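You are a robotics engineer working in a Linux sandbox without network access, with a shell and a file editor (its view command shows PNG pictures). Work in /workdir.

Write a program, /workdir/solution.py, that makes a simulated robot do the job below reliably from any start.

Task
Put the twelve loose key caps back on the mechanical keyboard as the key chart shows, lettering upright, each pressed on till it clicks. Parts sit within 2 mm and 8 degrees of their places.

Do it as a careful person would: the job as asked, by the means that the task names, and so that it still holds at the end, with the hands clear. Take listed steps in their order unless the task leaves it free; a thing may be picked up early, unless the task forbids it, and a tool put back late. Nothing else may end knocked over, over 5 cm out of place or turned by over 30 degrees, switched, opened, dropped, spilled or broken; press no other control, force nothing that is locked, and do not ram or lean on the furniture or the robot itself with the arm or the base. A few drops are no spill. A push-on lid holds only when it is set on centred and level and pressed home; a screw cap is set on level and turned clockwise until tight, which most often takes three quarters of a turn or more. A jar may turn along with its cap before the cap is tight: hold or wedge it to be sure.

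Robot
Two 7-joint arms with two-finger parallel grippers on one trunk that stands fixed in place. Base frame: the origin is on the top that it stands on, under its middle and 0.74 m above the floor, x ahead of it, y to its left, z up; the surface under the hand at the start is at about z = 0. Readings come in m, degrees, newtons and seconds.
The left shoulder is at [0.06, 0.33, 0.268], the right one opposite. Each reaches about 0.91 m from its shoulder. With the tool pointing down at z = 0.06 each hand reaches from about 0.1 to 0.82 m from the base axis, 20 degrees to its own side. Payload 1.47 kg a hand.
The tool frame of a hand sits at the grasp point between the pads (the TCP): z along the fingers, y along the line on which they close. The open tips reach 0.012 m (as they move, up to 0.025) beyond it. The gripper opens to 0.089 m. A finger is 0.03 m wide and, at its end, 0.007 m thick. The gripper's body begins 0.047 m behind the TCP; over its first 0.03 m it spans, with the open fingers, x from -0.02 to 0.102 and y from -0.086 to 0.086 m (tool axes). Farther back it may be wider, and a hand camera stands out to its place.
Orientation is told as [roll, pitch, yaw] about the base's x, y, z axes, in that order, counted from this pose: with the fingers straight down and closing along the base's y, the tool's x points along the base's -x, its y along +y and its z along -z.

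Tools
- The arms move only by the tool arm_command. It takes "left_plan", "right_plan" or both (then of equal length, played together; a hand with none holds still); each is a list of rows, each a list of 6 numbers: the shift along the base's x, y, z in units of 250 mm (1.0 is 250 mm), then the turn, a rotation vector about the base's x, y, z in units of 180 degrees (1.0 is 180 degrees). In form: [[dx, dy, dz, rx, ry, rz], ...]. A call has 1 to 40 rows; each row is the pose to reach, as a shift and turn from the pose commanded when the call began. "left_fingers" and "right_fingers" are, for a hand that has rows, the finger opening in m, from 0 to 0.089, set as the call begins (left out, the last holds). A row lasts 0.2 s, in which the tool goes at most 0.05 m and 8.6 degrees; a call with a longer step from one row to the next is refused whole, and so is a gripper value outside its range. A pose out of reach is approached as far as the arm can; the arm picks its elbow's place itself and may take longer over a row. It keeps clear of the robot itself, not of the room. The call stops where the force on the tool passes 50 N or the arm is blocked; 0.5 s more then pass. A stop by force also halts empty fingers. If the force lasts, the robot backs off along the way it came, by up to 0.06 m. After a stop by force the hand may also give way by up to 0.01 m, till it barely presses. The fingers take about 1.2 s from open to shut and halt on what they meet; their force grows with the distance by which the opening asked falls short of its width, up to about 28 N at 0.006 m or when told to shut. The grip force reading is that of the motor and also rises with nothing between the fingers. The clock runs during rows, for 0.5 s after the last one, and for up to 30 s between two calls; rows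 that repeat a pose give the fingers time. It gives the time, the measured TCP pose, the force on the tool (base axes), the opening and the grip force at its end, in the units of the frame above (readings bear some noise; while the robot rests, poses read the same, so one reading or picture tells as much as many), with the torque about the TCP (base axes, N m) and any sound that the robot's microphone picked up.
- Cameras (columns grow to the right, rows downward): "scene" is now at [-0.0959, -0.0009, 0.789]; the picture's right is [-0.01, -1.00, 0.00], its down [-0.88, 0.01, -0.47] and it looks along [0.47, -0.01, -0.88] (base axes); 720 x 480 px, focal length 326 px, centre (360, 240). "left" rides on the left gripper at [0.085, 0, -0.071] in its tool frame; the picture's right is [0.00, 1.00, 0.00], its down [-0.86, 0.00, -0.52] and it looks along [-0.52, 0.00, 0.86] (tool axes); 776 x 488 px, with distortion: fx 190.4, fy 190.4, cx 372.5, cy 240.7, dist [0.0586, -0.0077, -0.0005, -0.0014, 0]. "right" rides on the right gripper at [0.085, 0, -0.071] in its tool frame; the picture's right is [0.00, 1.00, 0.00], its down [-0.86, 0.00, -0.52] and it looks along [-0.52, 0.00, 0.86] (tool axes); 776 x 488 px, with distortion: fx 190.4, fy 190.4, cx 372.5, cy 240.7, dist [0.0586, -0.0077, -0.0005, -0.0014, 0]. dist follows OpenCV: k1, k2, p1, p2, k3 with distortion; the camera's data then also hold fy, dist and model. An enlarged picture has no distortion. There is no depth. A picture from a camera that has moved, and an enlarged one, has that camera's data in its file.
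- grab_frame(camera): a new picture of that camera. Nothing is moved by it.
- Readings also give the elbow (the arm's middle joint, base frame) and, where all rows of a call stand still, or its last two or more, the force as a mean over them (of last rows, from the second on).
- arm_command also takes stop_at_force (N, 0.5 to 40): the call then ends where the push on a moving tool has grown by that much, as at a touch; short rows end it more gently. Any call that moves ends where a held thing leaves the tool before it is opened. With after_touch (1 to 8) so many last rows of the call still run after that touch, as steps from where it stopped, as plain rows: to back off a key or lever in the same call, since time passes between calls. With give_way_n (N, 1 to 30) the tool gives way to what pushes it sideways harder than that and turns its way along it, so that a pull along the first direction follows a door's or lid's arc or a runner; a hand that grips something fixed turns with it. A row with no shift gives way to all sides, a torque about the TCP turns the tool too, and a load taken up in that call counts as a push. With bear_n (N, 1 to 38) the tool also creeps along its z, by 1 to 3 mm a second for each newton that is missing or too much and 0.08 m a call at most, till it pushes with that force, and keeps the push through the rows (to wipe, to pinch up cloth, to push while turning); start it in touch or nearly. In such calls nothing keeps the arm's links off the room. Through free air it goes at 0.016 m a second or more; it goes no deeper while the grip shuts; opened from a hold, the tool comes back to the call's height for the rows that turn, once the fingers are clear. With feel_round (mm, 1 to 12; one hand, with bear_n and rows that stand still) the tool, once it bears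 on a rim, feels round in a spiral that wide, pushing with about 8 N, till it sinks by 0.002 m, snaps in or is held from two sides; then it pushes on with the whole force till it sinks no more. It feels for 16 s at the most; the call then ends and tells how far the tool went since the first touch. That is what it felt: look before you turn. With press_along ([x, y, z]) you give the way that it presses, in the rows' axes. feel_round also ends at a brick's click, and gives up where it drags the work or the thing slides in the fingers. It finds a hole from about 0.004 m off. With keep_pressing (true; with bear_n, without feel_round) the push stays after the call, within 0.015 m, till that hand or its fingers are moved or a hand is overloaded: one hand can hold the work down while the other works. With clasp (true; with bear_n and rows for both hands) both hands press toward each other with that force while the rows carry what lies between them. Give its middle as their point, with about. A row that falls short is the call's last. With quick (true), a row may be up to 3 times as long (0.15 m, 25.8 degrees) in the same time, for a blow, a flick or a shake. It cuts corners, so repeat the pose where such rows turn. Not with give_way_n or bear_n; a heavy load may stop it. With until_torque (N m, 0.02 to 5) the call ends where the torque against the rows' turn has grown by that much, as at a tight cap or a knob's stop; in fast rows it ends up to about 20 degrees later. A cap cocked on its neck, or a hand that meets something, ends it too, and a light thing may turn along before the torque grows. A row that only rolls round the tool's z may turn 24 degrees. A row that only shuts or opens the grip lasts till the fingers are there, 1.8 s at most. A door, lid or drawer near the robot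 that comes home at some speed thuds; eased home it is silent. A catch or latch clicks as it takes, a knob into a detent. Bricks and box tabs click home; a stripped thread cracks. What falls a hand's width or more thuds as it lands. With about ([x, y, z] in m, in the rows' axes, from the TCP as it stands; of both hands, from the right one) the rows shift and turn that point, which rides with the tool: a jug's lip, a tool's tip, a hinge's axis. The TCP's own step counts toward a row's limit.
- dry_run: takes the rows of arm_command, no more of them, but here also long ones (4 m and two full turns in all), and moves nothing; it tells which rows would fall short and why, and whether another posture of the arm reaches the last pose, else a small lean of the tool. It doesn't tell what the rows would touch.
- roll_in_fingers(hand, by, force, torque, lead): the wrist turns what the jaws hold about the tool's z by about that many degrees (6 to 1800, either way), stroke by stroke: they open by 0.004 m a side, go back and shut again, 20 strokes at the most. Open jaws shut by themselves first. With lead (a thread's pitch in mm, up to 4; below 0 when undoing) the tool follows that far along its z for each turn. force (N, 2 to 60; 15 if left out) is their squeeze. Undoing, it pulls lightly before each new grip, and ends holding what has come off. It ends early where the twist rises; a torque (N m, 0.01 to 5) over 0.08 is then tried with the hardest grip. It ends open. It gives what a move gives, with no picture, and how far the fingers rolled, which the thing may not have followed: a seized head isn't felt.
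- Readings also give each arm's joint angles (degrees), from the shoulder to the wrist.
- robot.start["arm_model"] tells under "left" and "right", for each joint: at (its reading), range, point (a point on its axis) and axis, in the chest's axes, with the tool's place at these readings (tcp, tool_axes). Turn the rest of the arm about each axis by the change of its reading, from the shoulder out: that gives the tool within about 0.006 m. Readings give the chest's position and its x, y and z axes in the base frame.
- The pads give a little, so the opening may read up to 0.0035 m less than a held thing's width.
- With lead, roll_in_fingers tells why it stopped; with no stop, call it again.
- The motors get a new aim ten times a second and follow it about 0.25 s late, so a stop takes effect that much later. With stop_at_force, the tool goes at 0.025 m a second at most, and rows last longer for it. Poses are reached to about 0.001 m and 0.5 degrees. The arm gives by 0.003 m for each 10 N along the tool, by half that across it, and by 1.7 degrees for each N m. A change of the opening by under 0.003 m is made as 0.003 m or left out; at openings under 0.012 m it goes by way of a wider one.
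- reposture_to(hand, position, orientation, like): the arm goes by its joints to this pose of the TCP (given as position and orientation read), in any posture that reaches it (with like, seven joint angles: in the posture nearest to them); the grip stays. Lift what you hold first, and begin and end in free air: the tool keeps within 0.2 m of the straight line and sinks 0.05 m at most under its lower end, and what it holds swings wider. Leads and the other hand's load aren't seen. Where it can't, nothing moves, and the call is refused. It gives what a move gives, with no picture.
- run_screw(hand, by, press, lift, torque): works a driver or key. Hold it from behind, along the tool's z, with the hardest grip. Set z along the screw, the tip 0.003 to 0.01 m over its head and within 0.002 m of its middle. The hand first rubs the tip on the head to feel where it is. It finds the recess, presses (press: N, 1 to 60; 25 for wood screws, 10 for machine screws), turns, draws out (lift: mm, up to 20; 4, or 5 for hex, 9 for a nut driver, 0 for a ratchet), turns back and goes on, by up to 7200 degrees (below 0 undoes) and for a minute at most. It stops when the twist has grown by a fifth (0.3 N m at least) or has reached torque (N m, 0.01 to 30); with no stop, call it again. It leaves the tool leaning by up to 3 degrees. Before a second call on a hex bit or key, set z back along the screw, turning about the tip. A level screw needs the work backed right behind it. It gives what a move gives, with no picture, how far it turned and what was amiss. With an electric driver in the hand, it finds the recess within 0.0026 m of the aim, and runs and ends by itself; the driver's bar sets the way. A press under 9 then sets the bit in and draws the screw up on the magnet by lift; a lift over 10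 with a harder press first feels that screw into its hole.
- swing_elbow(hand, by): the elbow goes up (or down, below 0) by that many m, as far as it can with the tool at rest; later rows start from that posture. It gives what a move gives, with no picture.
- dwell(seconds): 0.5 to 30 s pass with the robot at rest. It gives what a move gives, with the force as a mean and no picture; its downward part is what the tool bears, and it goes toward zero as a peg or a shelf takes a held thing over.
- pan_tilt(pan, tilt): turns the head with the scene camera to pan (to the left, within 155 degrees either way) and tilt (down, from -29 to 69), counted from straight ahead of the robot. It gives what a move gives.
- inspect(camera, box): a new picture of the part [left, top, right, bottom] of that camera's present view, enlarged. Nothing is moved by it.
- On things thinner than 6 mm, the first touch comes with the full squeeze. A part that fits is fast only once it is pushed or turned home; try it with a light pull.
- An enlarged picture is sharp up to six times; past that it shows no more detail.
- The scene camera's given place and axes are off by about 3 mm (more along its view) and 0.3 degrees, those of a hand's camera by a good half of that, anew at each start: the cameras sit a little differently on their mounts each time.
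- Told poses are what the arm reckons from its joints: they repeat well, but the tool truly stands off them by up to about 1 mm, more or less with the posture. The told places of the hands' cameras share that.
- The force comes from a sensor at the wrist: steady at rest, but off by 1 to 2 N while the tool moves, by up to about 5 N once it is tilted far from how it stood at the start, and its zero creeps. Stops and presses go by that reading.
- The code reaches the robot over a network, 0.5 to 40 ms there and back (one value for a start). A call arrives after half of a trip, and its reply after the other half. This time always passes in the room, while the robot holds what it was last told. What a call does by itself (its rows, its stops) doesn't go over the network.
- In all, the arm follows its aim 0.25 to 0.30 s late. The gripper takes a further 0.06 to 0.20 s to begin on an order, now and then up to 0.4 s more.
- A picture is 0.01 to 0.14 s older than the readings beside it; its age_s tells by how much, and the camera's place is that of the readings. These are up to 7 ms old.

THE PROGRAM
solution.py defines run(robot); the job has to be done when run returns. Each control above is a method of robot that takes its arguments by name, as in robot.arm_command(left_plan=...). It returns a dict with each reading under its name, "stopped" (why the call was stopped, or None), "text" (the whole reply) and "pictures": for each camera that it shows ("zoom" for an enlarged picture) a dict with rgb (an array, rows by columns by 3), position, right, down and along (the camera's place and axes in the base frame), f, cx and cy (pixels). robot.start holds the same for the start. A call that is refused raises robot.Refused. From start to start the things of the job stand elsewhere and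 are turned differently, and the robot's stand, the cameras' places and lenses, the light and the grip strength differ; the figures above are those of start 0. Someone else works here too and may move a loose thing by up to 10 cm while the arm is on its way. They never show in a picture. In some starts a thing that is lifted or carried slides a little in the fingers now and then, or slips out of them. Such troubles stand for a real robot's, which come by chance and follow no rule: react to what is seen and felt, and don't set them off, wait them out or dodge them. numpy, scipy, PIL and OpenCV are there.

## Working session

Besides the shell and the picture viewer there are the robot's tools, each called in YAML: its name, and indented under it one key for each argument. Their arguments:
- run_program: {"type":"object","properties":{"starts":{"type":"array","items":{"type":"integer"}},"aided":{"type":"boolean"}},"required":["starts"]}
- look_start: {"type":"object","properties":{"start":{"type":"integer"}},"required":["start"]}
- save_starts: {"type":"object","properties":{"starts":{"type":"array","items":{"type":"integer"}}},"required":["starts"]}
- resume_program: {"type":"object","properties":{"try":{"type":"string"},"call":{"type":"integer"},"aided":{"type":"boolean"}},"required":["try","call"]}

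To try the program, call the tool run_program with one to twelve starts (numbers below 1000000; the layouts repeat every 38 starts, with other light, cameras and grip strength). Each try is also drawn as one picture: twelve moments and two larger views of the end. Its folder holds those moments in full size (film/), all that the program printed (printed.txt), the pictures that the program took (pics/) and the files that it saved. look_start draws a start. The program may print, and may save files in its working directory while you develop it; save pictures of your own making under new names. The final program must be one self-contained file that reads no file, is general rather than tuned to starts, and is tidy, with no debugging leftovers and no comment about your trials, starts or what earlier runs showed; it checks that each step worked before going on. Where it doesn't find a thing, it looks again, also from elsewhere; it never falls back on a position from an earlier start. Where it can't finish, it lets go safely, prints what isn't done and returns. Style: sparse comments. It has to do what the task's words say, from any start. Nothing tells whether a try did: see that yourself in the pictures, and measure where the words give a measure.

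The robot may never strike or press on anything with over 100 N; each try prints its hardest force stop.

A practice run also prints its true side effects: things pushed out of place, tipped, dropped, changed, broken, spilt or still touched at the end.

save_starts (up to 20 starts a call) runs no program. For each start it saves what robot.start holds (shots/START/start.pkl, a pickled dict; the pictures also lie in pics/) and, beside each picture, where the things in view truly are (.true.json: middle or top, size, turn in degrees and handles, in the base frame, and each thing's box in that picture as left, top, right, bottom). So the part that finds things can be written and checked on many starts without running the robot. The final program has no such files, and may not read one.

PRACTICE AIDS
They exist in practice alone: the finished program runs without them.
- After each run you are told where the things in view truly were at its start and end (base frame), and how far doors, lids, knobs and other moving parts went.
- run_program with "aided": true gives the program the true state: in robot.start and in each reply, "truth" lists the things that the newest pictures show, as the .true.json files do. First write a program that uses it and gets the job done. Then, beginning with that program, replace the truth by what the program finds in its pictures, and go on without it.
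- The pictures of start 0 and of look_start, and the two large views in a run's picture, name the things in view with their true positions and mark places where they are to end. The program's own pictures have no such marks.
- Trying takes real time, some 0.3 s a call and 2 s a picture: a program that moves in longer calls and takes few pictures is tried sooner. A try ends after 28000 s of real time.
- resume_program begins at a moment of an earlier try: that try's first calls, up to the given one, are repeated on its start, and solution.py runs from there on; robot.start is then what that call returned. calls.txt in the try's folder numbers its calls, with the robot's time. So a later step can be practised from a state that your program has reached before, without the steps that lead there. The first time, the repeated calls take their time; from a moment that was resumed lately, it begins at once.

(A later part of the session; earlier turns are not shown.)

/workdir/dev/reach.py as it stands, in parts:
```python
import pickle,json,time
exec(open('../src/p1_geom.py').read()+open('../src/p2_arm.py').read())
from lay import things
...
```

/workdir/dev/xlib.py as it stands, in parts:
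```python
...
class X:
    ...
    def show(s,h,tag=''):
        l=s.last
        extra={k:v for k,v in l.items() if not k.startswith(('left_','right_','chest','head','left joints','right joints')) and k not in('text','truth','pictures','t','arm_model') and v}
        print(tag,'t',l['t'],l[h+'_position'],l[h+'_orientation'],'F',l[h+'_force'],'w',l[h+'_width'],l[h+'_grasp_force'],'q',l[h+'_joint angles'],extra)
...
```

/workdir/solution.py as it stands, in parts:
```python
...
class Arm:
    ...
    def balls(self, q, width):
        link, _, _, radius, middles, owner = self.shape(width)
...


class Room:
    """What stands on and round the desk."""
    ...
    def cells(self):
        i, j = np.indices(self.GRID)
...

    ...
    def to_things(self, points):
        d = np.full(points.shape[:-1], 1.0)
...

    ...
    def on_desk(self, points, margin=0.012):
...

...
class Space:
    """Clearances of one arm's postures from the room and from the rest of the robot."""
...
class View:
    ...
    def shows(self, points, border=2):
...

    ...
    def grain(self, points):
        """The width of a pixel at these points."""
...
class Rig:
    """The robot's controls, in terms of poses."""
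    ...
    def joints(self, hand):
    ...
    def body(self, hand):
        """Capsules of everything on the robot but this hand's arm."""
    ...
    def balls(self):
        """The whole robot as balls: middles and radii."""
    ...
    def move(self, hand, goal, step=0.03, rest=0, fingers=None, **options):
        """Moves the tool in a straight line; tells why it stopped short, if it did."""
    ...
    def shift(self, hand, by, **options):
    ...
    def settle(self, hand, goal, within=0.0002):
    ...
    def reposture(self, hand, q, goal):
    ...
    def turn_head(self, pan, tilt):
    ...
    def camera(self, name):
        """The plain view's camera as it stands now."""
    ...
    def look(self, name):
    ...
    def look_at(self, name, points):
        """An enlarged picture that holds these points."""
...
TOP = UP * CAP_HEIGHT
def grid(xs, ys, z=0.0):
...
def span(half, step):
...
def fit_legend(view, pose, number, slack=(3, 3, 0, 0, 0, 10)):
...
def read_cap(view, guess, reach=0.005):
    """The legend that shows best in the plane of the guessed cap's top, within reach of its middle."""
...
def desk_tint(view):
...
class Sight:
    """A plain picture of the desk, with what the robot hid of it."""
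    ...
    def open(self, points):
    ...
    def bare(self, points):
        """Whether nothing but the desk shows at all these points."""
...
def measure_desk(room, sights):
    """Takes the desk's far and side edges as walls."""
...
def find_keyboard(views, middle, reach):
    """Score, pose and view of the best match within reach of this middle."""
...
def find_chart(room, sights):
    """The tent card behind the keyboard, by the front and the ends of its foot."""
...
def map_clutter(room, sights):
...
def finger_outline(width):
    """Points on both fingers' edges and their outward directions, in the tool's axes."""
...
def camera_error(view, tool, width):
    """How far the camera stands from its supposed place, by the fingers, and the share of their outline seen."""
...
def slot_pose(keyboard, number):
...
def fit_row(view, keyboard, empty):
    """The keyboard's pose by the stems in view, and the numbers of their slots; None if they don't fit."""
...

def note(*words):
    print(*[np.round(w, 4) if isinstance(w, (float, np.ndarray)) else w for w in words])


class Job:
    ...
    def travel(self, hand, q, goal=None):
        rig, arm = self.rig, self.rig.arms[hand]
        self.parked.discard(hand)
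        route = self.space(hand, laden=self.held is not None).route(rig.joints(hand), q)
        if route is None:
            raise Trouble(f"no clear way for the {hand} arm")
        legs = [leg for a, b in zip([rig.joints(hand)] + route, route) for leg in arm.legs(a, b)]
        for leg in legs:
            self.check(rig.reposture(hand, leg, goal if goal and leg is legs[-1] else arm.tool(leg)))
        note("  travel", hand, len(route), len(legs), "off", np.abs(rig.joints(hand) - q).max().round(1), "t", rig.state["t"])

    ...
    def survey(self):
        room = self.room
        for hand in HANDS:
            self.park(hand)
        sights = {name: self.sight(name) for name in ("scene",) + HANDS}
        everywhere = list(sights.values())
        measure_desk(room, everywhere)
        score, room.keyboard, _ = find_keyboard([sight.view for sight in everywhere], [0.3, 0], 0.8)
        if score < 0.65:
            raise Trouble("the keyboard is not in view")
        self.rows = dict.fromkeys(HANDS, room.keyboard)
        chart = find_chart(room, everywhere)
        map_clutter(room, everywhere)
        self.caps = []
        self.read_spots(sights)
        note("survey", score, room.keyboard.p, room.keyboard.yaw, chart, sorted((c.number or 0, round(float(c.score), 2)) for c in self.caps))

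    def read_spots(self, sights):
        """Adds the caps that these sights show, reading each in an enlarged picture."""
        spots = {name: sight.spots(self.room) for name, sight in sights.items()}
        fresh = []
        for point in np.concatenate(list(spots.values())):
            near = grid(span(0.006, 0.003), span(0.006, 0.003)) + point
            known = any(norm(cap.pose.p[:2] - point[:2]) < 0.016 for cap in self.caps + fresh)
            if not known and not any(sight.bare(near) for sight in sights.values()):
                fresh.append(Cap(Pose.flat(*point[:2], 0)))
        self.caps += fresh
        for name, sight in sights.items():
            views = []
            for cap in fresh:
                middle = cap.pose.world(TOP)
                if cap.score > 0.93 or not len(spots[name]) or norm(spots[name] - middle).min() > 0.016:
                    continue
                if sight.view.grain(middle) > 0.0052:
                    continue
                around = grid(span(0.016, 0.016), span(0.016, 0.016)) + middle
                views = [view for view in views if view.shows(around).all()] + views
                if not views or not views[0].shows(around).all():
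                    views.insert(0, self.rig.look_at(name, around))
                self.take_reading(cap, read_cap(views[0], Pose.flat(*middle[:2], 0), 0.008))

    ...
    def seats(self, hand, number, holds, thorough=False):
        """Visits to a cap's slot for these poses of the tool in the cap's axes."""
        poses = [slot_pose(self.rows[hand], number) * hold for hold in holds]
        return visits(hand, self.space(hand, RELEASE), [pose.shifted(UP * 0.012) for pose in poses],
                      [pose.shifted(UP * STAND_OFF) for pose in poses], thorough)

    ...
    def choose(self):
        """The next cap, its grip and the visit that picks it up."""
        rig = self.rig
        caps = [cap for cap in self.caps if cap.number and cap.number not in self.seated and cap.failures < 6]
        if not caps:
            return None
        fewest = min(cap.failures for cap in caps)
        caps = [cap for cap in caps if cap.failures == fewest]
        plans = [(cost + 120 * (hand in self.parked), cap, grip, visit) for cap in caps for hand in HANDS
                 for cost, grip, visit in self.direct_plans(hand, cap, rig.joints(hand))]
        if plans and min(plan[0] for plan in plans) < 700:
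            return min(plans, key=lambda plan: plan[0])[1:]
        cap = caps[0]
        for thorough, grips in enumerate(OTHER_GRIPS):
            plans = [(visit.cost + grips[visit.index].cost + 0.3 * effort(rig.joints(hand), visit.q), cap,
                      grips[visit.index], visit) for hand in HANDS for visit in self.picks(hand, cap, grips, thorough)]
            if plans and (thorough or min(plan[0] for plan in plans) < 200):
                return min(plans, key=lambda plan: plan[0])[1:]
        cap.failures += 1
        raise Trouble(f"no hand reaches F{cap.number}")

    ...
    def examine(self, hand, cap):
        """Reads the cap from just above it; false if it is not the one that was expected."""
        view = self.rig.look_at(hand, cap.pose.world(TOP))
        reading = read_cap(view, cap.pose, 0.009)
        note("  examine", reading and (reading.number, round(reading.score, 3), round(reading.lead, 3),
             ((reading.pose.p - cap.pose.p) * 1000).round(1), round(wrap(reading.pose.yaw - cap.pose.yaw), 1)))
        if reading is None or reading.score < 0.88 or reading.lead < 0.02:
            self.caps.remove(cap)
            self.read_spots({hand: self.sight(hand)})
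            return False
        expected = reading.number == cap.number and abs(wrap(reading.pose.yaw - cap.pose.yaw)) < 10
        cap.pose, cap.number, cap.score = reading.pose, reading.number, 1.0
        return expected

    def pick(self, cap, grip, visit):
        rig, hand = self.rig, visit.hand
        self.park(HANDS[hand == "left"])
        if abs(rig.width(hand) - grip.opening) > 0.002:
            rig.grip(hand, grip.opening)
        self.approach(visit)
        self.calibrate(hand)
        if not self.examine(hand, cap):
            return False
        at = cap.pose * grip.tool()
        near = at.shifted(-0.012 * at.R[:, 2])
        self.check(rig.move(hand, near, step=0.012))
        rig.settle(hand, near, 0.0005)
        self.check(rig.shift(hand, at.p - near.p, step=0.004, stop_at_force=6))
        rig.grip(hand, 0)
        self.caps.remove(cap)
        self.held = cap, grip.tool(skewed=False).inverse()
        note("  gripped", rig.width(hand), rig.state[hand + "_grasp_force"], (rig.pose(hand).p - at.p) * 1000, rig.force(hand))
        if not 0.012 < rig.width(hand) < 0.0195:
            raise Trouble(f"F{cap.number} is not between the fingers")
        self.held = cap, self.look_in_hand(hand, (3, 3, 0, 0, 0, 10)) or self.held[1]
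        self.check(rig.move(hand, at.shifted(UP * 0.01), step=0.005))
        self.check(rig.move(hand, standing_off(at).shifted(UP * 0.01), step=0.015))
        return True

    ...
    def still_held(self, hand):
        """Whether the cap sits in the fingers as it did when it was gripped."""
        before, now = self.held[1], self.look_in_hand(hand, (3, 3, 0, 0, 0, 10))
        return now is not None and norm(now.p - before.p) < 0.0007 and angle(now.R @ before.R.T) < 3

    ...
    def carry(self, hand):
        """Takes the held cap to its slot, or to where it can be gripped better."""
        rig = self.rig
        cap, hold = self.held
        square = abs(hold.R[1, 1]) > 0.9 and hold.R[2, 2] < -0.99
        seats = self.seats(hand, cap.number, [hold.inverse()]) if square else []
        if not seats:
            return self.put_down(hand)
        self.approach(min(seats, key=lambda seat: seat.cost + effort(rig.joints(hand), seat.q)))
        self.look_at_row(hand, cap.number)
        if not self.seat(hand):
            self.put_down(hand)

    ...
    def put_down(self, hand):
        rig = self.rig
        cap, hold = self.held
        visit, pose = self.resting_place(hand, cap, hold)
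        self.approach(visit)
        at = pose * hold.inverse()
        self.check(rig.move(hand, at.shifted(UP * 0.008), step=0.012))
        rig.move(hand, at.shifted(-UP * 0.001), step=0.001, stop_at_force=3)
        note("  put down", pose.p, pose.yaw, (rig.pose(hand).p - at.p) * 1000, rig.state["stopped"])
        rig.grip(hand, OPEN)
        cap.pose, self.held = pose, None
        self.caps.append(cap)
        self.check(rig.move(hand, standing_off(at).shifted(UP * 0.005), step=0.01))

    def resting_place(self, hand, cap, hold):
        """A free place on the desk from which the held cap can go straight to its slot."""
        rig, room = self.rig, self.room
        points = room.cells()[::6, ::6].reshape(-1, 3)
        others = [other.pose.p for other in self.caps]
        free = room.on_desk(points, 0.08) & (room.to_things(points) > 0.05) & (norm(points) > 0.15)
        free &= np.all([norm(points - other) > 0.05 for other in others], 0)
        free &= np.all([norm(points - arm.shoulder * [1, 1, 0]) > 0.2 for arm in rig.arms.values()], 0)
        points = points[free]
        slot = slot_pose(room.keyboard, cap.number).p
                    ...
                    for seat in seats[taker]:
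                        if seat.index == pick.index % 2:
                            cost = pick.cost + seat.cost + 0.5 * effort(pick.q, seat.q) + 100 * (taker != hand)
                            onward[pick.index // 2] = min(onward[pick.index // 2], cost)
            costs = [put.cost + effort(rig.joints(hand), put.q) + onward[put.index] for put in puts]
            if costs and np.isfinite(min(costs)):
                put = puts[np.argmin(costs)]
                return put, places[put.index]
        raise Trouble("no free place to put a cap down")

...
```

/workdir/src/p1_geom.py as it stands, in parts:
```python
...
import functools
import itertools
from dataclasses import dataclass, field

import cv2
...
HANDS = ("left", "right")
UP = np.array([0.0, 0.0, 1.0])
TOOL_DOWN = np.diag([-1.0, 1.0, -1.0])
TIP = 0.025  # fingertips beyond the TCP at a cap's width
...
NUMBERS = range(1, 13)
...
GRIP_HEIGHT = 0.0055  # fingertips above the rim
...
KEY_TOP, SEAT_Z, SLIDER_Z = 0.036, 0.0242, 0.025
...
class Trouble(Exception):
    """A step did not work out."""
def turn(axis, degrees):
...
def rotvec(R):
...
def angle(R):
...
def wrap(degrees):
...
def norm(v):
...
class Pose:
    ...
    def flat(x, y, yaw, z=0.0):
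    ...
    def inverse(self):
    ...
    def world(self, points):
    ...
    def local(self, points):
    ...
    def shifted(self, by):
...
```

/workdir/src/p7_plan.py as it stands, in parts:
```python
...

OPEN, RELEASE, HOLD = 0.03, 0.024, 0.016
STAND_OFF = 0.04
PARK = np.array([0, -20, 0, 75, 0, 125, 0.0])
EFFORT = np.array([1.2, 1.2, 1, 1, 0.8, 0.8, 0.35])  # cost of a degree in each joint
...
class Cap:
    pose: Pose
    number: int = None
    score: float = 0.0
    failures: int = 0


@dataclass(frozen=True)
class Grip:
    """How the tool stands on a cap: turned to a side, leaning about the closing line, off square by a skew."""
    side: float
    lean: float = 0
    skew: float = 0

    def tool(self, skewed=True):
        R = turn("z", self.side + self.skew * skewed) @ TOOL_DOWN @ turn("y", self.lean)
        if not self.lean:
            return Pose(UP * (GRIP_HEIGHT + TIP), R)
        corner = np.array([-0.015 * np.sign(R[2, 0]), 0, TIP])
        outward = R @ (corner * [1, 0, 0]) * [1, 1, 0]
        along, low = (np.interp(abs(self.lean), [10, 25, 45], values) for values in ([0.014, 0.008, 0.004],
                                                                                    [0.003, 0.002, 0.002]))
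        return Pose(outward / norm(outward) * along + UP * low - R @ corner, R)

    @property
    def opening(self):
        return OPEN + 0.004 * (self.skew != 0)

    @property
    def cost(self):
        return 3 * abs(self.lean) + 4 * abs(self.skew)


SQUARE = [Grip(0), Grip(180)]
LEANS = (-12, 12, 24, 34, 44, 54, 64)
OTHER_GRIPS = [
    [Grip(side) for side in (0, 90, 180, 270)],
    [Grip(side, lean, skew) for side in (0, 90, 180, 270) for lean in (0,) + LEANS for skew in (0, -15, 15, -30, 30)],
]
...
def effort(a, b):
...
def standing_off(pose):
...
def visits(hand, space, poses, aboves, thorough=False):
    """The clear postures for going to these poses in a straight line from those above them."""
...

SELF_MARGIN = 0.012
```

```bash
cd /workdir && cp -r src /tmp/src_bak_017 && python3 - <<'EOF'
p='src/p7_plan.py'
s=open(p).read()
s=s.replace('''OPEN, RELEASE, HOLD = 0.03, 0.024, 0.016
STAND_OFF = 0.04
''','''OPEN, RELEASE = 0.03, 0.024
STAND_OFF = 0.04
SELF_MARGIN = 0.012
''').replace('''

SELF_MARGIN = 0.012
''','\n') if False else s.replace('OPEN, RELEASE, HOLD = 0.03, 0.024, 0.016\nSTAND_OFF = 0.04\n','OPEN, RELEASE = 0.03, 0.024\nSTAND_OFF, SELF_MARGIN = 0.04, 0.012\n')
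s=s[:s.rindex('\n\nSELF_MARGIN = 0.012')]
s=s.replace('''    score: float = 0.0
    failures: int = 0
''','''    score: float = 0.0


@dataclass(eq=False)
class Hold:
    hand: str
    number: int
    pose: Pose  # of the cap, in the tool's axes
''')
s=s.replace('''    """How the tool stands on a cap: turned to a side, leaning about the closing line, off square by a skew."""
    side: float
    lean: float = 0
    skew: float = 0
''','''    """How the tool stands on a cap: turned to a side, leaning about the closing line, off square, off centre."""
    side: float
    lean: float = 0
    skew: float = 0
    offset: float = 0
''')
s=s.replace("return Pose(UP * (GRIP_HEIGHT + TIP), R)","return Pose(np.array([self.offset, 0, GRIP_HEIGHT + TIP]), R)")
s=s.replace("SQUARE = [Grip(0), Grip(180)]\n","")
open(p,'w').write(s)
p='src/p1_geom.py'
s=open(p).read()
s=s.replace("import itertools\nfrom dataclasses import dataclass, field","import itertools\nfrom collections import Counter\nfrom dataclasses import dataclass")
open(p,'w').write(s)
EOF
cat > src/p8_job.py <<'EOF'


# ---------------------------------------------------------------- the job

def note(*words):
    print(*[np.round(w, 4) if isinstance(w, (float, np.ndarray)) else w for w in words])


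NUDGES = np.array([(0, 0, 0), (1.4, 0, 0), (-1.4, 0, 0), (0, 1.4, 0), (0, -1.4, 0), (2.6, 0, 0), (-2.6, 0, 0)]) / 1000
ON_STEM = 0.0036  # a cap that stays higher than this over its seat has missed the stem


class Job:
    def __init__(self, robot):
        self.rig, self.room = Rig(robot), Room()
        self.caps, self.seated, self.failures = [], set(), Counter()
        self.tints, self.calibration = {}, dict.fromkeys(HANDS, 0.0)
        self.rows = {}  # the keyboard's pose as each hand last saw it
        self.parked = set()
        self.held = None

    # -- moving about

    def space(self, hand, width=None, but=None, laden=False):
        caps = [cap.pose.world(TOP / 2) for cap in self.caps if cap is not but]
        return Space(self.rig.arms[hand], self.room, width or self.rig.width(hand), self.rig.body(hand), caps, laden)

    def holds(self, hand):
        return self.held is not None and self.held.hand == hand

    def check(self, stopped):
        if self.held and (self.rig.width(self.held.hand) < 0.008 or "left the tool" in str(stopped)):
            lost, self.held = self.held, None
            note("  DROP at", self.rig.pose(lost.hand).p, self.rig.width(lost.hand), stopped, self.rig.state.get("heard"))
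            raise Trouble(f"F{lost.number} slipped out of the fingers")
        if stopped:
            raise Trouble(stopped)

    def travel(self, hand, q, goal=None):
        rig, arm = self.rig, self.rig.arms[hand]
        route = self.space(hand, laden=self.holds(hand)).route(rig.joints(hand), q)
        if route is None:
            raise Trouble(f"no clear way for the {hand} arm")
        self.parked.discard(hand)
        legs = [leg for a, b in zip([rig.joints(hand)] + route, route) for leg in arm.legs(a, b)]
        for leg in legs:
            self.check(rig.reposture(hand, leg, goal if goal and leg is legs[-1] else arm.tool(leg)))
        note("  travel", hand, len(route), len(legs), "off", np.abs(rig.joints(hand) - q).max().round(1), "t", rig.state["t"])

    def park(self, hand):
        if hand not in self.parked:
            self.travel(hand, PARK * self.rig.arms[hand].sign)
            self.parked.add(hand)

    def approach(self, visit):
        self.park(HANDS[visit.hand == "left"])
        self.travel(visit.hand, visit.q, visit.above)

    def nearest(self, options):
        return min(options, key=lambda visit: visit.cost + effort(self.rig.joints(visit.hand), visit.q))

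    def back_off(self):
        """Lifts the working hand clear; only a cap that is known to be held goes with it."""
        rig = self.rig
        for hand in set(HANDS) - self.parked:
            if not self.holds(hand) and 0.005 < rig.width(hand) < RELEASE - 0.003:
                rig.grip(hand, RELEASE)
            tool = rig.pose(hand)
            if tool.p[2] < 0.11:
                rig.move(hand, standing_off(tool), step=0.008, stop_at_force=6)
            if not self.holds(hand):
                rig.grip(hand, OPEN)

    # -- looking round

    def sight(self, name):
        view = self.rig.look(name)
        if name not in self.tints:
            self.tints[name] = desk_tint(view)
        return Sight(view, self.tints[name], self.rig.balls())

    def calibrate(self, hand):
        rig = self.rig
        if self.calibration[hand] < 0.95:
            tool, width = rig.pose(hand), rig.width(hand)
            error, share = camera_error(rig.look_at(hand, tool.world(finger_outline(width)[0])), tool, width)
            if share > max(self.calibration[hand], 0.6):
                rig.mounts[hand].p += error @ tool.R
                self.calibration[hand] = share
                note("  mount", hand, rig.mounts[hand].p * 1000, share)

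    def begin(self):
        rig = self.rig
        rig.turn_head(0, 62)
        measure_desk(self.room, [self.sight("scene")])
        for hand in HANDS:
            self.check(rig.shift(hand, UP * max(0.36 - rig.pose(hand).p[2], 0), rest=4, fingers=OPEN))
        for hand in HANDS:
            self.park(hand)
            self.calibrate(hand)

    def survey(self):
        room = self.room
        for hand in HANDS:
            self.park(hand)
        sights = {name: self.sight(name) for name in ("scene",) + HANDS}
        everywhere = list(sights.values())
        measure_desk(room, everywhere)
        score, keyboard, _ = find_keyboard([sight.view for sight in everywhere], [0.3, 0], 0.8)
        if score < 0.6:
            raise Trouble("the keyboard is not in view")
        room.keyboard, self.rows = keyboard, dict.fromkeys(HANDS, keyboard)
        chart = find_chart(room, everywhere)
        map_clutter(room, everywhere)
        self.caps = []
        self.read_spots(sights)
        note("survey", score, room.keyboard.p, room.keyboard.yaw, chart, sorted((c.number or 0, round(float(c.score), 2)) for c in self.caps))

    def read_spots(self, sights):
        """Adds the caps that these sights show, reading each in an enlarged picture."""
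        spots = {name: sight.spots(self.room) for name, sight in sights.items()}
        fresh = []
        for point in np.concatenate(list(spots.values())):
            near = grid(span(0.006, 0.003), span(0.006, 0.003)) + point
            known = any(norm(cap.pose.p[:2] - point[:2]) < 0.016 for cap in self.caps + fresh)
            if not known and not any(sight.bare(near) for sight in sights.values()):
                fresh.append(Cap(Pose.flat(*point[:2], 0)))
        self.caps += fresh
        for name, sight in sights.items():
            views = []
            for cap in fresh:
                middle = cap.pose.world(TOP)
                if cap.score > 0.93 or not len(spots[name]) or norm(spots[name] - middle).min() > 0.016:
                    continue
                if sight.view.grain(middle) > 0.0052:
                    continue
                around = grid(span(0.016, 0.016), span(0.016, 0.016)) + middle
                views = [view for view in views if view.shows(around).all()] + views
                if not views or not views[0].shows(around).all():
                    views.insert(0, self.rig.look_at(name, around))
                self.take_reading(cap, read_cap(views[0], Pose.flat(*middle[:2], 0), 0.008))

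    def take_reading(self, cap, reading):
        if reading and reading.score + min(reading.lead, 0.04) > cap.score:
            cap.pose, cap.number, cap.score = reading.pose, reading.number, reading.score + min(reading.lead, 0.04)

    # -- choosing what to do

    def neighbours(self, number):
        """The sides on which a seated cap stands right next to this one's slot."""
        return [side for side in (-1, 1) if number + side in self.seated and (number + side - 1) // 4 == (number - 1) // 4]

    def leaves_gap(self, number):
        return not self.neighbours(number) and any((other - 1) // 4 == (number - 1) // 4 for other in self.seated)

    def square_grips(self, number):
        """Grips for seating; the wide pads keep off a seated neighbour."""
        return [Grip(side, offset=-0.005 * sum(self.neighbours(number))) for side in (0, 180)]

    def picks(self, hand, cap, grips, thorough=False):
        poses = [cap.pose * grip.tool() for grip in grips]
        space = self.space(hand, max(grip.opening for grip in grips), but=cap)
        return visits(hand, space, poses, [standing_off(pose) for pose in poses], thorough)

    def seats(self, hand, number, tools, thorough=False):
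        """Visits to a cap's slot for these poses of the tool in the cap's axes."""
        poses = [slot_pose(self.rows[hand], number) * tool for tool in tools]
        return visits(hand, self.space(hand, RELEASE), [pose.shifted(UP * 0.012) for pose in poses],
                      [pose.shifted(UP * STAND_OFF) for pose in poses], thorough)

    def direct_plans(self, hand, cap):
        """(cost, cap, grip, visit) for taking this cap straight to its slot."""
        grips, start = self.square_grips(cap.number), self.rig.joints(hand)
        picks = self.picks(hand, cap, grips)
        seats = self.seats(hand, cap.number, [grip.tool() for grip in grips]) if picks else []
        return [(pick.cost + seat.cost + effort(pick.q, seat.q) + 0.5 * effort(start, pick.q)
                 + 120 * (hand in self.parked), cap, grips[pick.index], pick)
                for pick in picks for seat in seats if pick.index == seat.index]

    def choose(self):
        """The next cap, its grip and the visit that picks it up."""
        rig = self.rig
        ranks = {cap: self.failures[cap.number] + 2.5 * self.leaves_gap(cap.number) for cap in self.caps
                 if cap.number and cap.number not in self.seated and self.failures[cap.number] < 10}
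        if not ranks:
            return None
        caps = [cap for cap, rank in ranks.items() if rank == min(ranks.values())]
        plans = [plan for cap in caps for hand in HANDS for plan in self.direct_plans(hand, cap)]
        if plans and min(plan[0] for plan in plans) < 700:
            return min(plans, key=lambda plan: plan[0])[1:]
        cap = caps[0]
        for thorough, grips in enumerate(OTHER_GRIPS):
            plans = [(visit.cost + grips[visit.index].cost + 0.3 * effort(rig.joints(hand), visit.q), cap,
                      grips[visit.index], visit) for hand in HANDS for visit in self.picks(hand, cap, grips, thorough)]
            if plans and (thorough or min(plan[0] for plan in plans) < 200):
                return min(plans, key=lambda plan: plan[0])[1:]
        self.failures[cap.number] += 4
        raise Trouble(f"no hand reaches F{cap.number}")

    # -- picking up and putting down

    def examine(self, hand, cap):
        """Reads the cap from just above it; false if it is not the one that was expected."""
        view = self.rig.look_at(hand, cap.pose.world(TOP))
        reading = read_cap(view, cap.pose, 0.009)
        note("  examine", reading and f"{reading.number} {reading.score:.3f} {reading.lead:.3f} "
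             f"{((reading.pose.p - cap.pose.p) * 1000).round(1)} {wrap(reading.pose.yaw - cap.pose.yaw):.1f}")
        if reading is None or reading.score < 0.88 or reading.lead < 0.02:
            self.caps.remove(cap)
            self.read_spots({hand: self.sight(hand)})
            return False
        expected = reading.number == cap.number and abs(wrap(reading.pose.yaw - cap.pose.yaw)) < 10
        cap.pose, cap.number, cap.score = reading.pose, reading.number, 1.0
        return expected

    def pick(self, cap, grip, visit):
        rig, hand = self.rig, visit.hand
        if abs(rig.width(hand) - grip.opening) > 0.002:
            rig.grip(hand, grip.opening)
        self.approach(visit)
        self.calibrate(hand)
        if not self.examine(hand, cap):
            return
        at = cap.pose * grip.tool()
        near = at.shifted(-0.012 * at.R[:, 2])
        self.check(rig.move(hand, near, step=0.012))
        rig.settle(hand, near, 0.0005)
        self.check(rig.shift(hand, at.p - near.p, step=0.004, stop_at_force=6))
        rig.settle(hand, at, 0.0005)
        rig.grip(hand, 0)
        note("  gripped", rig.width(hand), rig.state[hand + "_grasp_force"], ((rig.pose(hand).p - at.p) * 1000).round(1))
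        pose = self.look_in_hand(Hold(hand, cap.number, rig.pose(hand).inverse() * (cap.pose * Pose.flat(0, 0, grip.skew))))
        if not 0.012 < rig.width(hand) < 0.0195 or pose is None:
            raise Trouble(f"F{cap.number} is not between the fingers")
        self.caps.remove(cap)
        self.held = Hold(hand, cap.number, pose)
        self.check(rig.move(hand, at.shifted(UP * 0.01), step=0.005))
        self.check(rig.move(hand, standing_off(at).shifted(UP * 0.01), step=0.015))

    def look_in_hand(self, hold):
        """How the cap sits in the fingers, by its legend; None if that doesn't show."""
        tool = self.rig.pose(hold.hand)
        guess = tool * hold.pose
        view = self.rig.look_at(hold.hand, guess.world(TOP))
        reading = read_cap(view, guess, 0.007)
        if reading:
            wide = fit_legend(view, reading.pose, reading.number, (5, 3, 5, 10, 20, 10))
            note("  in hand", reading.number, round(reading.score, 3), "p", (tool.local(reading.pose.p) * 1000).round(1),
                 "r", rotvec(tool.R.T @ reading.pose.R @ hold.pose.R.T).round(1)[2], "w", self.rig.width(hold.hand),
                 "wide", round(wide.score, 3), (tool.local(wide.pose.p) * 1000).round(1), rotvec(tool.R.T @ wide.pose.R @ hold.pose.R.T).round(1))
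        if reading is None or reading.score < 0.8 or reading.number != hold.number:
            return None
        return tool.inverse() * reading.pose

    def still_held(self):
        """Whether the cap sits in the fingers as it did when it was gripped."""
        before, now = self.held.pose, self.look_in_hand(self.held)
        return now is not None and norm(now.p - before.p) < 0.0008 and angle(now.R @ before.R.T) < 3

    def put_down(self):
        rig, hold, hand = self.rig, self.held, self.held.hand
        visit, pose = self.resting_place(hold)
        self.approach(visit)
        at = pose * hold.pose.inverse()
        self.check(rig.move(hand, at.shifted(UP * 0.012), step=0.012))
        rig.move(hand, at.shifted(-UP * 0.001), step=0.0012, stop_at_force=3)
        note("  put down", pose.p, pose.yaw, ((rig.pose(hand).p - at.p) * 1000).round(1), bool(rig.state["stopped"]))
        rig.grip(hand, OPEN)
        self.held = None
        self.caps.append(Cap(pose, hold.number))
        self.check(rig.move(hand, standing_off(at).shifted(UP * 0.005), step=0.01))

    def resting_place(self, hold):
        """A free place on the desk from which the held cap can go straight to its slot."""
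        rig, room, hand = self.rig, self.room, hold.hand
        points = room.cells()[::6, ::6].reshape(-1, 3)
        others = [other.pose.p for other in self.caps]
        free = room.on_desk(points, 0.08) & (room.to_things(points) > 0.05) & (norm(points) > 0.15)
        free &= np.all([norm(points - other) > 0.05 for other in others], 0)
        free &= np.all([norm(points - arm.shoulder * [1, 1, 0]) > 0.2 for arm in rig.arms.values()], 0)
        points = points[free]
        slot = slot_pose(room.keyboard, hold.number).p
        points = points[np.argsort(norm(points - rig.pose(hand).p) + 0.7 * norm(points - slot))]
        tools = [grip.tool() for grip in self.square_grips(hold.number)]
        seats = {taker: self.seats(taker, hold.number, tools) for taker in HANDS}
        for batch in np.array_split(points[:160], 20):
            places = [Pose.flat(*point[:2], yaw) for point in batch[::2] for yaw in range(0, 360, 30)]
            poses = [place * hold.pose.inverse() for place in places]
            puts = visits(hand, self.space(hand, OPEN), poses, [standing_off(pose) for pose in poses], hold.pose.R[2, 2] > -0.9)
            onward = np.full(len(places), np.inf)
            for taker in HANDS:
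                poses = [place * tool for place in places for tool in tools]
                for pick in visits(taker, self.space(taker, OPEN), poses, [standing_off(pose) for pose in poses]):
                    for seat in seats[taker]:
                        if seat.index == pick.index % 2:
                            cost = pick.cost + seat.cost + 0.5 * effort(pick.q, seat.q) + 100 * (taker != hand)
                            onward[pick.index // 2] = min(onward[pick.index // 2], cost)
            costs = [put.cost + effort(rig.joints(hand), put.q) + onward[put.index] for put in puts]
            if costs and np.isfinite(min(costs)):
                put = puts[np.argmin(costs)]
                return put, places[put.index]
        raise Trouble("no free place to put a cap down")

    # -- seating

    def look_at_row(self, hand, number):
        rig = self.rig
        for _ in range(3):
            stem = slot_pose(self.rows[hand], number).p
            below = np.r_[rig.camera(hand).eye.p[:2], SLIDER_Z]
            view = rig.look_at(hand, [stem + 0.2 * (stem - below), below + 0.3 * (below - stem)])
            fit = fit_row(view, self.rows[hand], set(NUMBERS) - self.seated)
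            if fit is None or number not in fit[1]:
                break
            note("  row", sorted(map(int, fit[1])), ((slot_pose(fit[0], number).p - stem) * 1000).round(1), round(fit[0].p[2] * 1000, 1), round(fit[0].yaw, 2))
            self.rows[hand] = fit[0]
            if norm(slot_pose(fit[0], number).p - stem) < 0.0015:
                return
        raise Trouble(f"the stem for F{number} is not where it was")

    def carry(self):
        """Takes the held cap to its slot, or to where it can be gripped better."""
        hold = self.held
        square = abs(hold.pose.R[1, 1]) > 0.99 and hold.pose.R[2, 2] < -0.99
        seats = self.seats(hold.hand, hold.number, [hold.pose.inverse()]) if square else []
        if seats:
            self.approach(self.nearest(seats))
            if self.seat():
                return
            self.failures[hold.number] += 1
        self.put_down()

    def push(self, hand, home, probe, most):
        """Presses down in small steps till it clicks; gives whether it did, and the height left over home."""
        rig = self.rig
        start = home.shifted(UP * 0.009)
        self.check(rig.shift(hand, start.p - rig.pose(hand).p, step=0.004, stop_at_force=5))
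        rig.settle(hand, start, 0.0003)
        zero, clicked, trace = rig.force(hand), False, []
        for _ in range(24):
            force, off = rig.force(hand) - zero, rig.pose(hand).p - home.p
            trace.append(f"{off[2] * 1000:.1f}:{force[2]:.0f}")
            if clicked or force[2] > (probe if off[2] > ON_STEM else most) or off[2] < -0.004:
                break
            aside = 0.0001 * force if force[2] > 2 else -0.6 * off
            stopped = rig.shift(hand, np.r_[aside[:2], -0.0015], step=0.001, rest=1)
            clicked = "snap" in str(rig.state.get("heard"))
            if stopped:
                break
        note("  push", clicked, " ".join(trace), "xy", (off * 1000)[:2].round(1), "F", force.round(1), rig.width(hand))
        rig.move(hand, rig.pose(hand), step=0.003)
        return clicked, off[2]

    def seat(self):
        """Sets the held cap on its stem; false if it is still in the hand."""
        rig, hold, hand = self.rig, self.held, self.held.hand
        offset = hold.pose.inverse().p[0]
        rubbed = sum(side * offset > -0.004 for side in self.neighbours(hold.number))
        for nudge in NUDGES:
            self.look_at_row(hand, hold.number)
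            slot = slot_pose(self.rows[hand], hold.number)
            home = slot.shifted(slot.R @ nudge) * hold.pose.inverse()
            self.check(rig.move(hand, home.shifted(UP * 0.02), step=0.012))
            rig.settle(hand, home.shifted(UP * 0.02), 0.0005)
            steady = self.still_held()
            note("  seat", hold.number, "nb", self.neighbours(hold.number), "rubbed", rubbed, "nudge", nudge[:2] * 1000) if steady else 0
            clicked, height = self.push(hand, home, 7 + 9 * rubbed, 30) if steady else (False, np.inf)
            if clicked or -0.004 < height < ON_STEM:
                rig.grip(hand, RELEASE)
                self.held = None
                self.check(rig.move(hand, home.shifted(UP * STAND_OFF), step=0.01))
                if not clicked:
                    self.press_home(hand, hold.number)
                self.seated.add(hold.number)
                self.confirm(hand, hold.number)
                return True
            self.check(rig.move(hand, home.shifted(UP * STAND_OFF), step=0.006, stop_at_force=5))
            if not steady:
                break
        return False

    def on_slot(self, hand, number):
        slot = slot_pose(self.rows[hand], number)
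        reading = read_cap(self.rig.look_at(hand, slot.world(TOP)), slot, 0.004)
        note("  on slot", reading and f"{reading.number} {reading.score:.3f} {(slot.local(reading.pose.p) * 1000).round(1)} {wrap(reading.pose.yaw - slot.yaw):.1f}")
        return (reading is not None and reading.number == number and norm(reading.pose.p - slot.p) < 0.003
                and abs(wrap(reading.pose.yaw - slot.yaw)) < 8)

    def confirm(self, hand, number):
        if not self.on_slot(hand, number):
            self.seated.discard(number)
            raise Trouble(f"F{number} is not on its stem")

    def press_home(self, hand, number):
        """Presses a cap that stands on its stem with an edge of the shut fingertips."""
        rig = self.rig
        self.confirm(hand, number)
        turns = [turn("z", side) @ TOOL_DOWN @ turn("y", lean) for side in (0, 180) for lean in (10, -10)]
        tools = [Pose(TOP - R @ [-0.0145 * np.sign(R[2, 0]), 0, TIP - 0.0007], R) for R in turns]
        options = self.seats(hand, number, tools)
        if not options:
            raise Trouble(f"F{number} is out of the fingertips' reach")
        visit = self.nearest(options)
        rig.grip(hand, 0)
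        self.approach(visit)
        clicked, height = self.push(hand, slot_pose(self.rows[hand], number) * tools[visit.index], 12, 41)
        self.check(rig.move(hand, visit.above, step=0.01))
        rig.grip(hand, RELEASE)
        if not clicked and height > 0.001:
            raise Trouble(f"F{number} does not click")

    # -- the whole job

    def step(self):
        if self.held:
            return self.carry()
        plan = self.choose()
        if plan is None:
            raise Trouble("caps are missing")
        cap, grip, visit = plan
        note(f"F{cap.number}", cap.pose.p, round(cap.pose.yaw), grip, visit.hand, visit.q.round(), round(visit.cost), visit.clearance)
        self.failures[cap.number] += 0.01
        self.pick(cap, grip, visit)

    def run(self):
        self.begin()
        stale, troubles = True, 0
        for _ in range(100):
            if len(self.seated) == len(NUMBERS) or troubles > 5:
                break
            try:
                if stale:
                    self.back_off()
                    self.survey()
                    stale = False
                self.step()
            except Trouble as trouble:
                print("TROUBLE", trouble)
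                stale, troubles = True, troubles + 1
        self.back_off()
        for hand in HANDS:
            self.park(hand)
        print("seated", len(self.seated), "missing", sorted(set(NUMBERS) - self.seated), "troubles", troubles)


def run(robot):
    Job(robot).run()
EOF
sed -i 's/        self.failures\[cap.number\] += 0.01\n//' src/p8_job.py; python3 - <<'EOF'
p='/workdir/src/p8_job.py'
s=open(p).read().replace("        self.failures[cap.number] += 0.01\n","")
open(p,'w').write(s)
EOF
cat > build.sh <<'EOF'
cd /workdir
cat src/p?_*.py > solution.py
python3 - <<'PY'
s=open('/workdir/solution.py').read()
s=s.replace('''def note(*words):
    print(*[np.round(w, 4) if isinstance(w, (float, np.ndarray)) else w for w in words])''','''def note(*words):
    with open("notes.txt", "a") as f:
        print(*[np.round(w, 4) if isinstance(w, (float, np.ndarray)) else w for w in words], file=f)''')
s=s.replace('print("TROUBLE", trouble)','print("TROUBLE", str(trouble)[:90]); note("TROUBLE", trouble)')
open('/workdir/solution.py','w').write(s)
PY
python3 -m pyflakes solution.py 2>/dev/null; python3 -c "import ast;ast.parse(open('/workdir/solution.py').read())"; wc -l solution.py
EOF
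sh build.sh
```

```text
1501 solution.py
```

run_program:
  starts: [37,29,17,33]
  aided: true

```text
start 37: the program ran to its end; ended at 548 s after 497 calls; force stops 0; side effects: none; picture: runs/018_start37/film.png
truly, at the start (base frame, m): key cap middle [0.28, 0.0, 0.006], turned 3.0 degrees; key cap middle [0.205, -0.046, 0.006], turned -111.0 degrees; key cap middle [0.395, -0.522, 0.006], turned 29.0 degrees; key cap middle [0.1, -0.648, 0.006], turned -26.0 degrees; key cap middle [0.207, -0.662, 0.006], turned -65.0 degrees; key cap middle [0.329, -0.051, 0.006], turned -124.0 degrees; key cap middle [0.277, -0.524, 0.006], turned -72.0 degrees; key cap middle [0.109, -0.18, 0.006], turned 114.0 degrees; key cap middle [0.074, -0.076, 0.006], turned 132.0 degrees; key cap middle [0.232, -0.086, 0.006], turned -168.0 degrees; key cap middle [0.351, -0.704, 0.006], turned 121.0 degrees; key cap middle [0.272, -0.679, 0.006], turned -24.0 degrees; key chart middle [0.54, -0.261, 0.089], turned -71.0 degrees; mechanical keyboard middle [0.28, -0.3, 0.018], turned -90.0 degrees
truly, at the end (base frame, m): key cap middle [0.335, -0.174, 0.03], turned -90.0 degrees; key cap middle [0.335, -0.193, 0.03], turned -90.0 degrees; key cap middle [0.335, -0.212, 0.03], turned -90.0 degrees; key cap middle [0.335, -0.231, 0.03], turned -90.0 degrees; key cap middle [0.335, -0.259, 0.03], turned -90.0 degrees; key cap middle [0.335, -0.278, 0.03], turned -90.0 degrees; key cap middle [0.335, -0.297, 0.03], turned -90.0 degrees; key cap middle [0.335, -0.316, 0.03], turned -90.0 degrees; key cap middle [0.335, -0.345, 0.03], turned -90.0 degrees; key cap middle [0.335, -0.364, 0.03], turned -90.0 degrees; key cap middle [0.335, -0.383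, 0.03], turned -90.0 degrees; key cap middle [0.335, -0.402, 0.03], turned -90.0 degrees
TROUBLE F9 is not between the fingers
seated 12 missing [] troubles 1

start 29: the program ran to its end; ended at 544 s after 499 calls; force stops 0; side effects: none; picture: runs/018_start29/film.png
truly, at the start (base frame, m): key cap middle [0.247, -0.034, 0.006], turned 49.0 degrees; key cap middle [0.349, -0.102, 0.006], turned -83.0 degrees; key cap middle [0.298, -0.725, 0.006], turned 162.0 degrees; key cap middle [0.166, -0.674, 0.006], turned -67.0 degrees; key cap middle [0.148, -0.587, 0.006], turned 31.0 degrees; key cap middle [0.332, -0.004, 0.006], turned -78.0 degrees; key cap middle [0.092, -0.644, 0.006], turned 146.0 degrees; key cap middle [0.076, -0.114, 0.006], turned -167.0 degrees; key cap middle [0.137, 0.041, 0.006], turned 179.0 degrees; key cap middle [0.338, -0.293, 0.006], turned -138.0 degrees; key cap middle [0.241, -0.646, 0.006], turned -35.0 degrees; key cap middle [0.241, -0.572, 0.006], turned 114.0 degrees
truly, at the end (base frame, m): key cap middle [0.284, -0.225, 0.03], turned -90.0 degrees; key cap middle [0.284, -0.244, 0.03], turned -90.0 degrees; key cap middle [0.284, -0.263, 0.03], turned -90.0 degrees; key cap middle [0.284, -0.282, 0.03], turned -90.0 degrees; key cap middle [0.284, -0.31, 0.03], turned -90.0 degrees; key cap middle [0.284, -0.329, 0.03], turned -90.0 degrees; key cap middle [0.284, -0.348, 0.03], turned -90.0 degrees; key cap middle [0.284, -0.368, 0.03], turned -91.0 degrees; key cap middle [0.284, -0.396, 0.03], turned -90.0 degrees; key cap middle [0.283, -0.415, 0.03], turned -90.0 degrees; key cap middle [0.283, -0.434, 0.03], turned -90.0 degrees; key cap middle [0.283, -0.453, 0.03], turned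 -90.0 degrees
seated 12 missing [] troubles 0

start 17: the program crashed; ended at 401 s after 392 calls; force stops 0; side effects: key cap is still touched; picture: runs/018_start17/film.png
truly, at the start (base frame, m): key cap middle [0.407, -0.075, 0.006], turned -38.0 degrees; key cap middle [0.398, -0.183, 0.006], turned -104.0 degrees; key cap middle [0.333, -0.762, 0.006], turned -139.0 degrees; key cap middle [0.077, -0.715, 0.006], turned -29.0 degrees; key cap middle [0.176, -0.393, 0.006], turned -146.0 degrees; key cap middle [0.304, -0.134, 0.006], turned -160.0 degrees; key cap middle [0.168, -0.636, 0.006], turned -153.0 degrees; key cap middle [0.138, -0.114, 0.006], turned -171.0 degrees; key cap middle [0.202, -0.05, 0.006], turned 174.0 degrees; key cap middle [0.382, -0.299, 0.006], turned -161.0 degrees; key cap middle [0.322, -0.679, 0.006], turned -116.0 degrees; key cap middle [0.385, -0.566, 0.006], turned -161.0 degrees; colour ink cartridge middle [0.321, 0.299, 0.11], turned -90.0 degrees; black ink cartridge middle [0.321, 0.326, 0.11], turned -90.0 degrees; clogged print head middle [0.316, 0.31, 0.095], turned -90.0 degrees; inkjet printer middle [0.34, 0.31, 0.063], turned -90.0 degrees
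truly, at the end (base frame, m): key cap middle [0.335, -0.273, 0.03], turned -90.0 degrees; key cap middle [0.335, -0.293, 0.03], turned -90.0 degrees; key cap middle [0.335, -0.312, 0.03], turned -90.0 degrees; key cap middle [0.221, -0.654, 0.006], turned -50.0 degrees; key cap middle [0.21, -0.382, 0.118], turned -148.0 degrees; key cap middle [0.335, -0.378, 0.03], turned -90.0 degrees; key cap middle [0.335, -0.397, 0.03], turned -90.0 degrees; key cap middle [0.335, -0.416, 0.03], turned -90.0 degrees; key cap middle [0.202, -0.05, 0.006], turned 174.0 degrees; key cap middle [0.382, -0.299, 0.006], turned -161.0 degrees; key cap middle [0.317, -0.481, 0.026], turned -96.0 degrees; key cap middle [0.335, -0.502, 0.03], turned -90.0 degrees; mechanical keyboard middle [0.28, -0.4, 0.018], turned -90.0 degrees; key chart middle [0.561, -0.416, 0.089], turned -75.0 degrees
TROUBLE F11 slipped out of the fingers
TROUBLE F3 slipped out of the fingers
TROUBLE F4 slipped out of the fingers
TROUBLE the right arm finds no way: it found no way there; nothing moved
TROUBLE the right arm finds no way: it found no way there; nothing moved
TROUBLE the right arm finds no way: it found no way there; nothing moved
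Traceback (most recent call last):
  File "solution.py", line 1501, in run
    Job(robot).run()
    ~~~~~~~~~~~~~~^^
  File "solution.py", line 1496, in run
    self.park(hand)
    ~~~~~~~~~^^^^^^
  File "solution.py", line 1107, in park
    self.travel(hand, PARK * self.rig.arms[hand].sign)
    ~~~~~~~~~~~^^^^^^^^^^^^^^^^^^^^^^^^^^^^^^^^^^^^^^^
  File "solution.py", line 1102, in travel
    self.check(rig.reposture(hand, leg, goal if goal and leg is legs[-1] else arm.tool(leg)))
               ~~~~~~~~~~~~~^^^^^^^^^^^^^^^^^^^^^^^^^^^^^^^^^^^^^^^^^^^^^^^^^^^^^^^^^^^^^^^^
  File "solution.py", line 555, in reposture
    raise Trouble(f"the {hand} arm finds no way: {refusal}") from None
<run_path>.Trouble: the right arm finds no way: it found no way there; nothing moved

start 33: the program ran to its end; ended at 609 s after 554 calls; force stops 0; side effects: none; picture: runs/018_start33/film.png
truly, at the start (base frame, m): key cap middle [0.303, 0.304, 0.006], turned -70.0 degrees; key cap middle [0.231, 0.324, 0.006], turned -149.0 degrees; key cap middle [0.244, -0.367, 0.006], turned 84.0 degrees; key cap middle [0.238, -0.229, 0.006], turned -57.0 degrees; key cap middle [0.068, 0.075, 0.006], turned 107.0 degrees; key cap middle [0.232, 0.468, 0.006], turned -76.0 degrees; key cap middle [0.103, -0.054, 0.006], turned 139.0 degrees; key cap middle [0.007, 0.099, 0.006], turned 46.0 degrees; key cap middle [0.358, 0.11, 0.006], turned 161.0 degrees; key cap middle [0.341, -0.249, 0.006], turned -131.0 degrees; key cap middle [0.359, 0.028, 0.006], turned -72.0 degrees; key chart middle [0.482, 0.069, 0.089], turned -90.0 degrees; mechanical keyboard middle [0.23, 0.05, 0.018], turned -90.0 degrees
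truly, at the end (base frame, m): key cap middle [0.285, 0.177, 0.03], turned -90.0 degrees; key cap middle [0.285, 0.158, 0.03], turned -90.0 degrees; key cap middle [0.285, 0.138, 0.03], turned -90.0 degrees; key cap middle [0.285, 0.119, 0.03], turned -90.0 degrees; key cap middle [0.285, 0.091, 0.03], turned -90.0 degrees; key cap middle [0.285, 0.072, 0.03], turned -90.0 degrees; key cap middle [0.285, 0.053, 0.03], turned -90.0 degrees; key cap middle [0.285, 0.034, 0.03], turned -90.0 degrees; key cap middle [0.285, 0.005, 0.03], turned -90.0 degrees; key cap middle [0.285, -0.014, 0.03], turned -89.0 degrees; key cap middle [0.285, -0.033, 0.03], turned -90.0 degrees; key cap middle [0.285, -0.052, 0.03], turned -90.0 degrees
TROUBLE the left arm finds no way: it found no way there; nothing moved
TROUBLE F6 is not between the fingers
TROUBLE the left arm finds no way: it found no way there; nothing moved
seated 12 missing [] troubles 3
```

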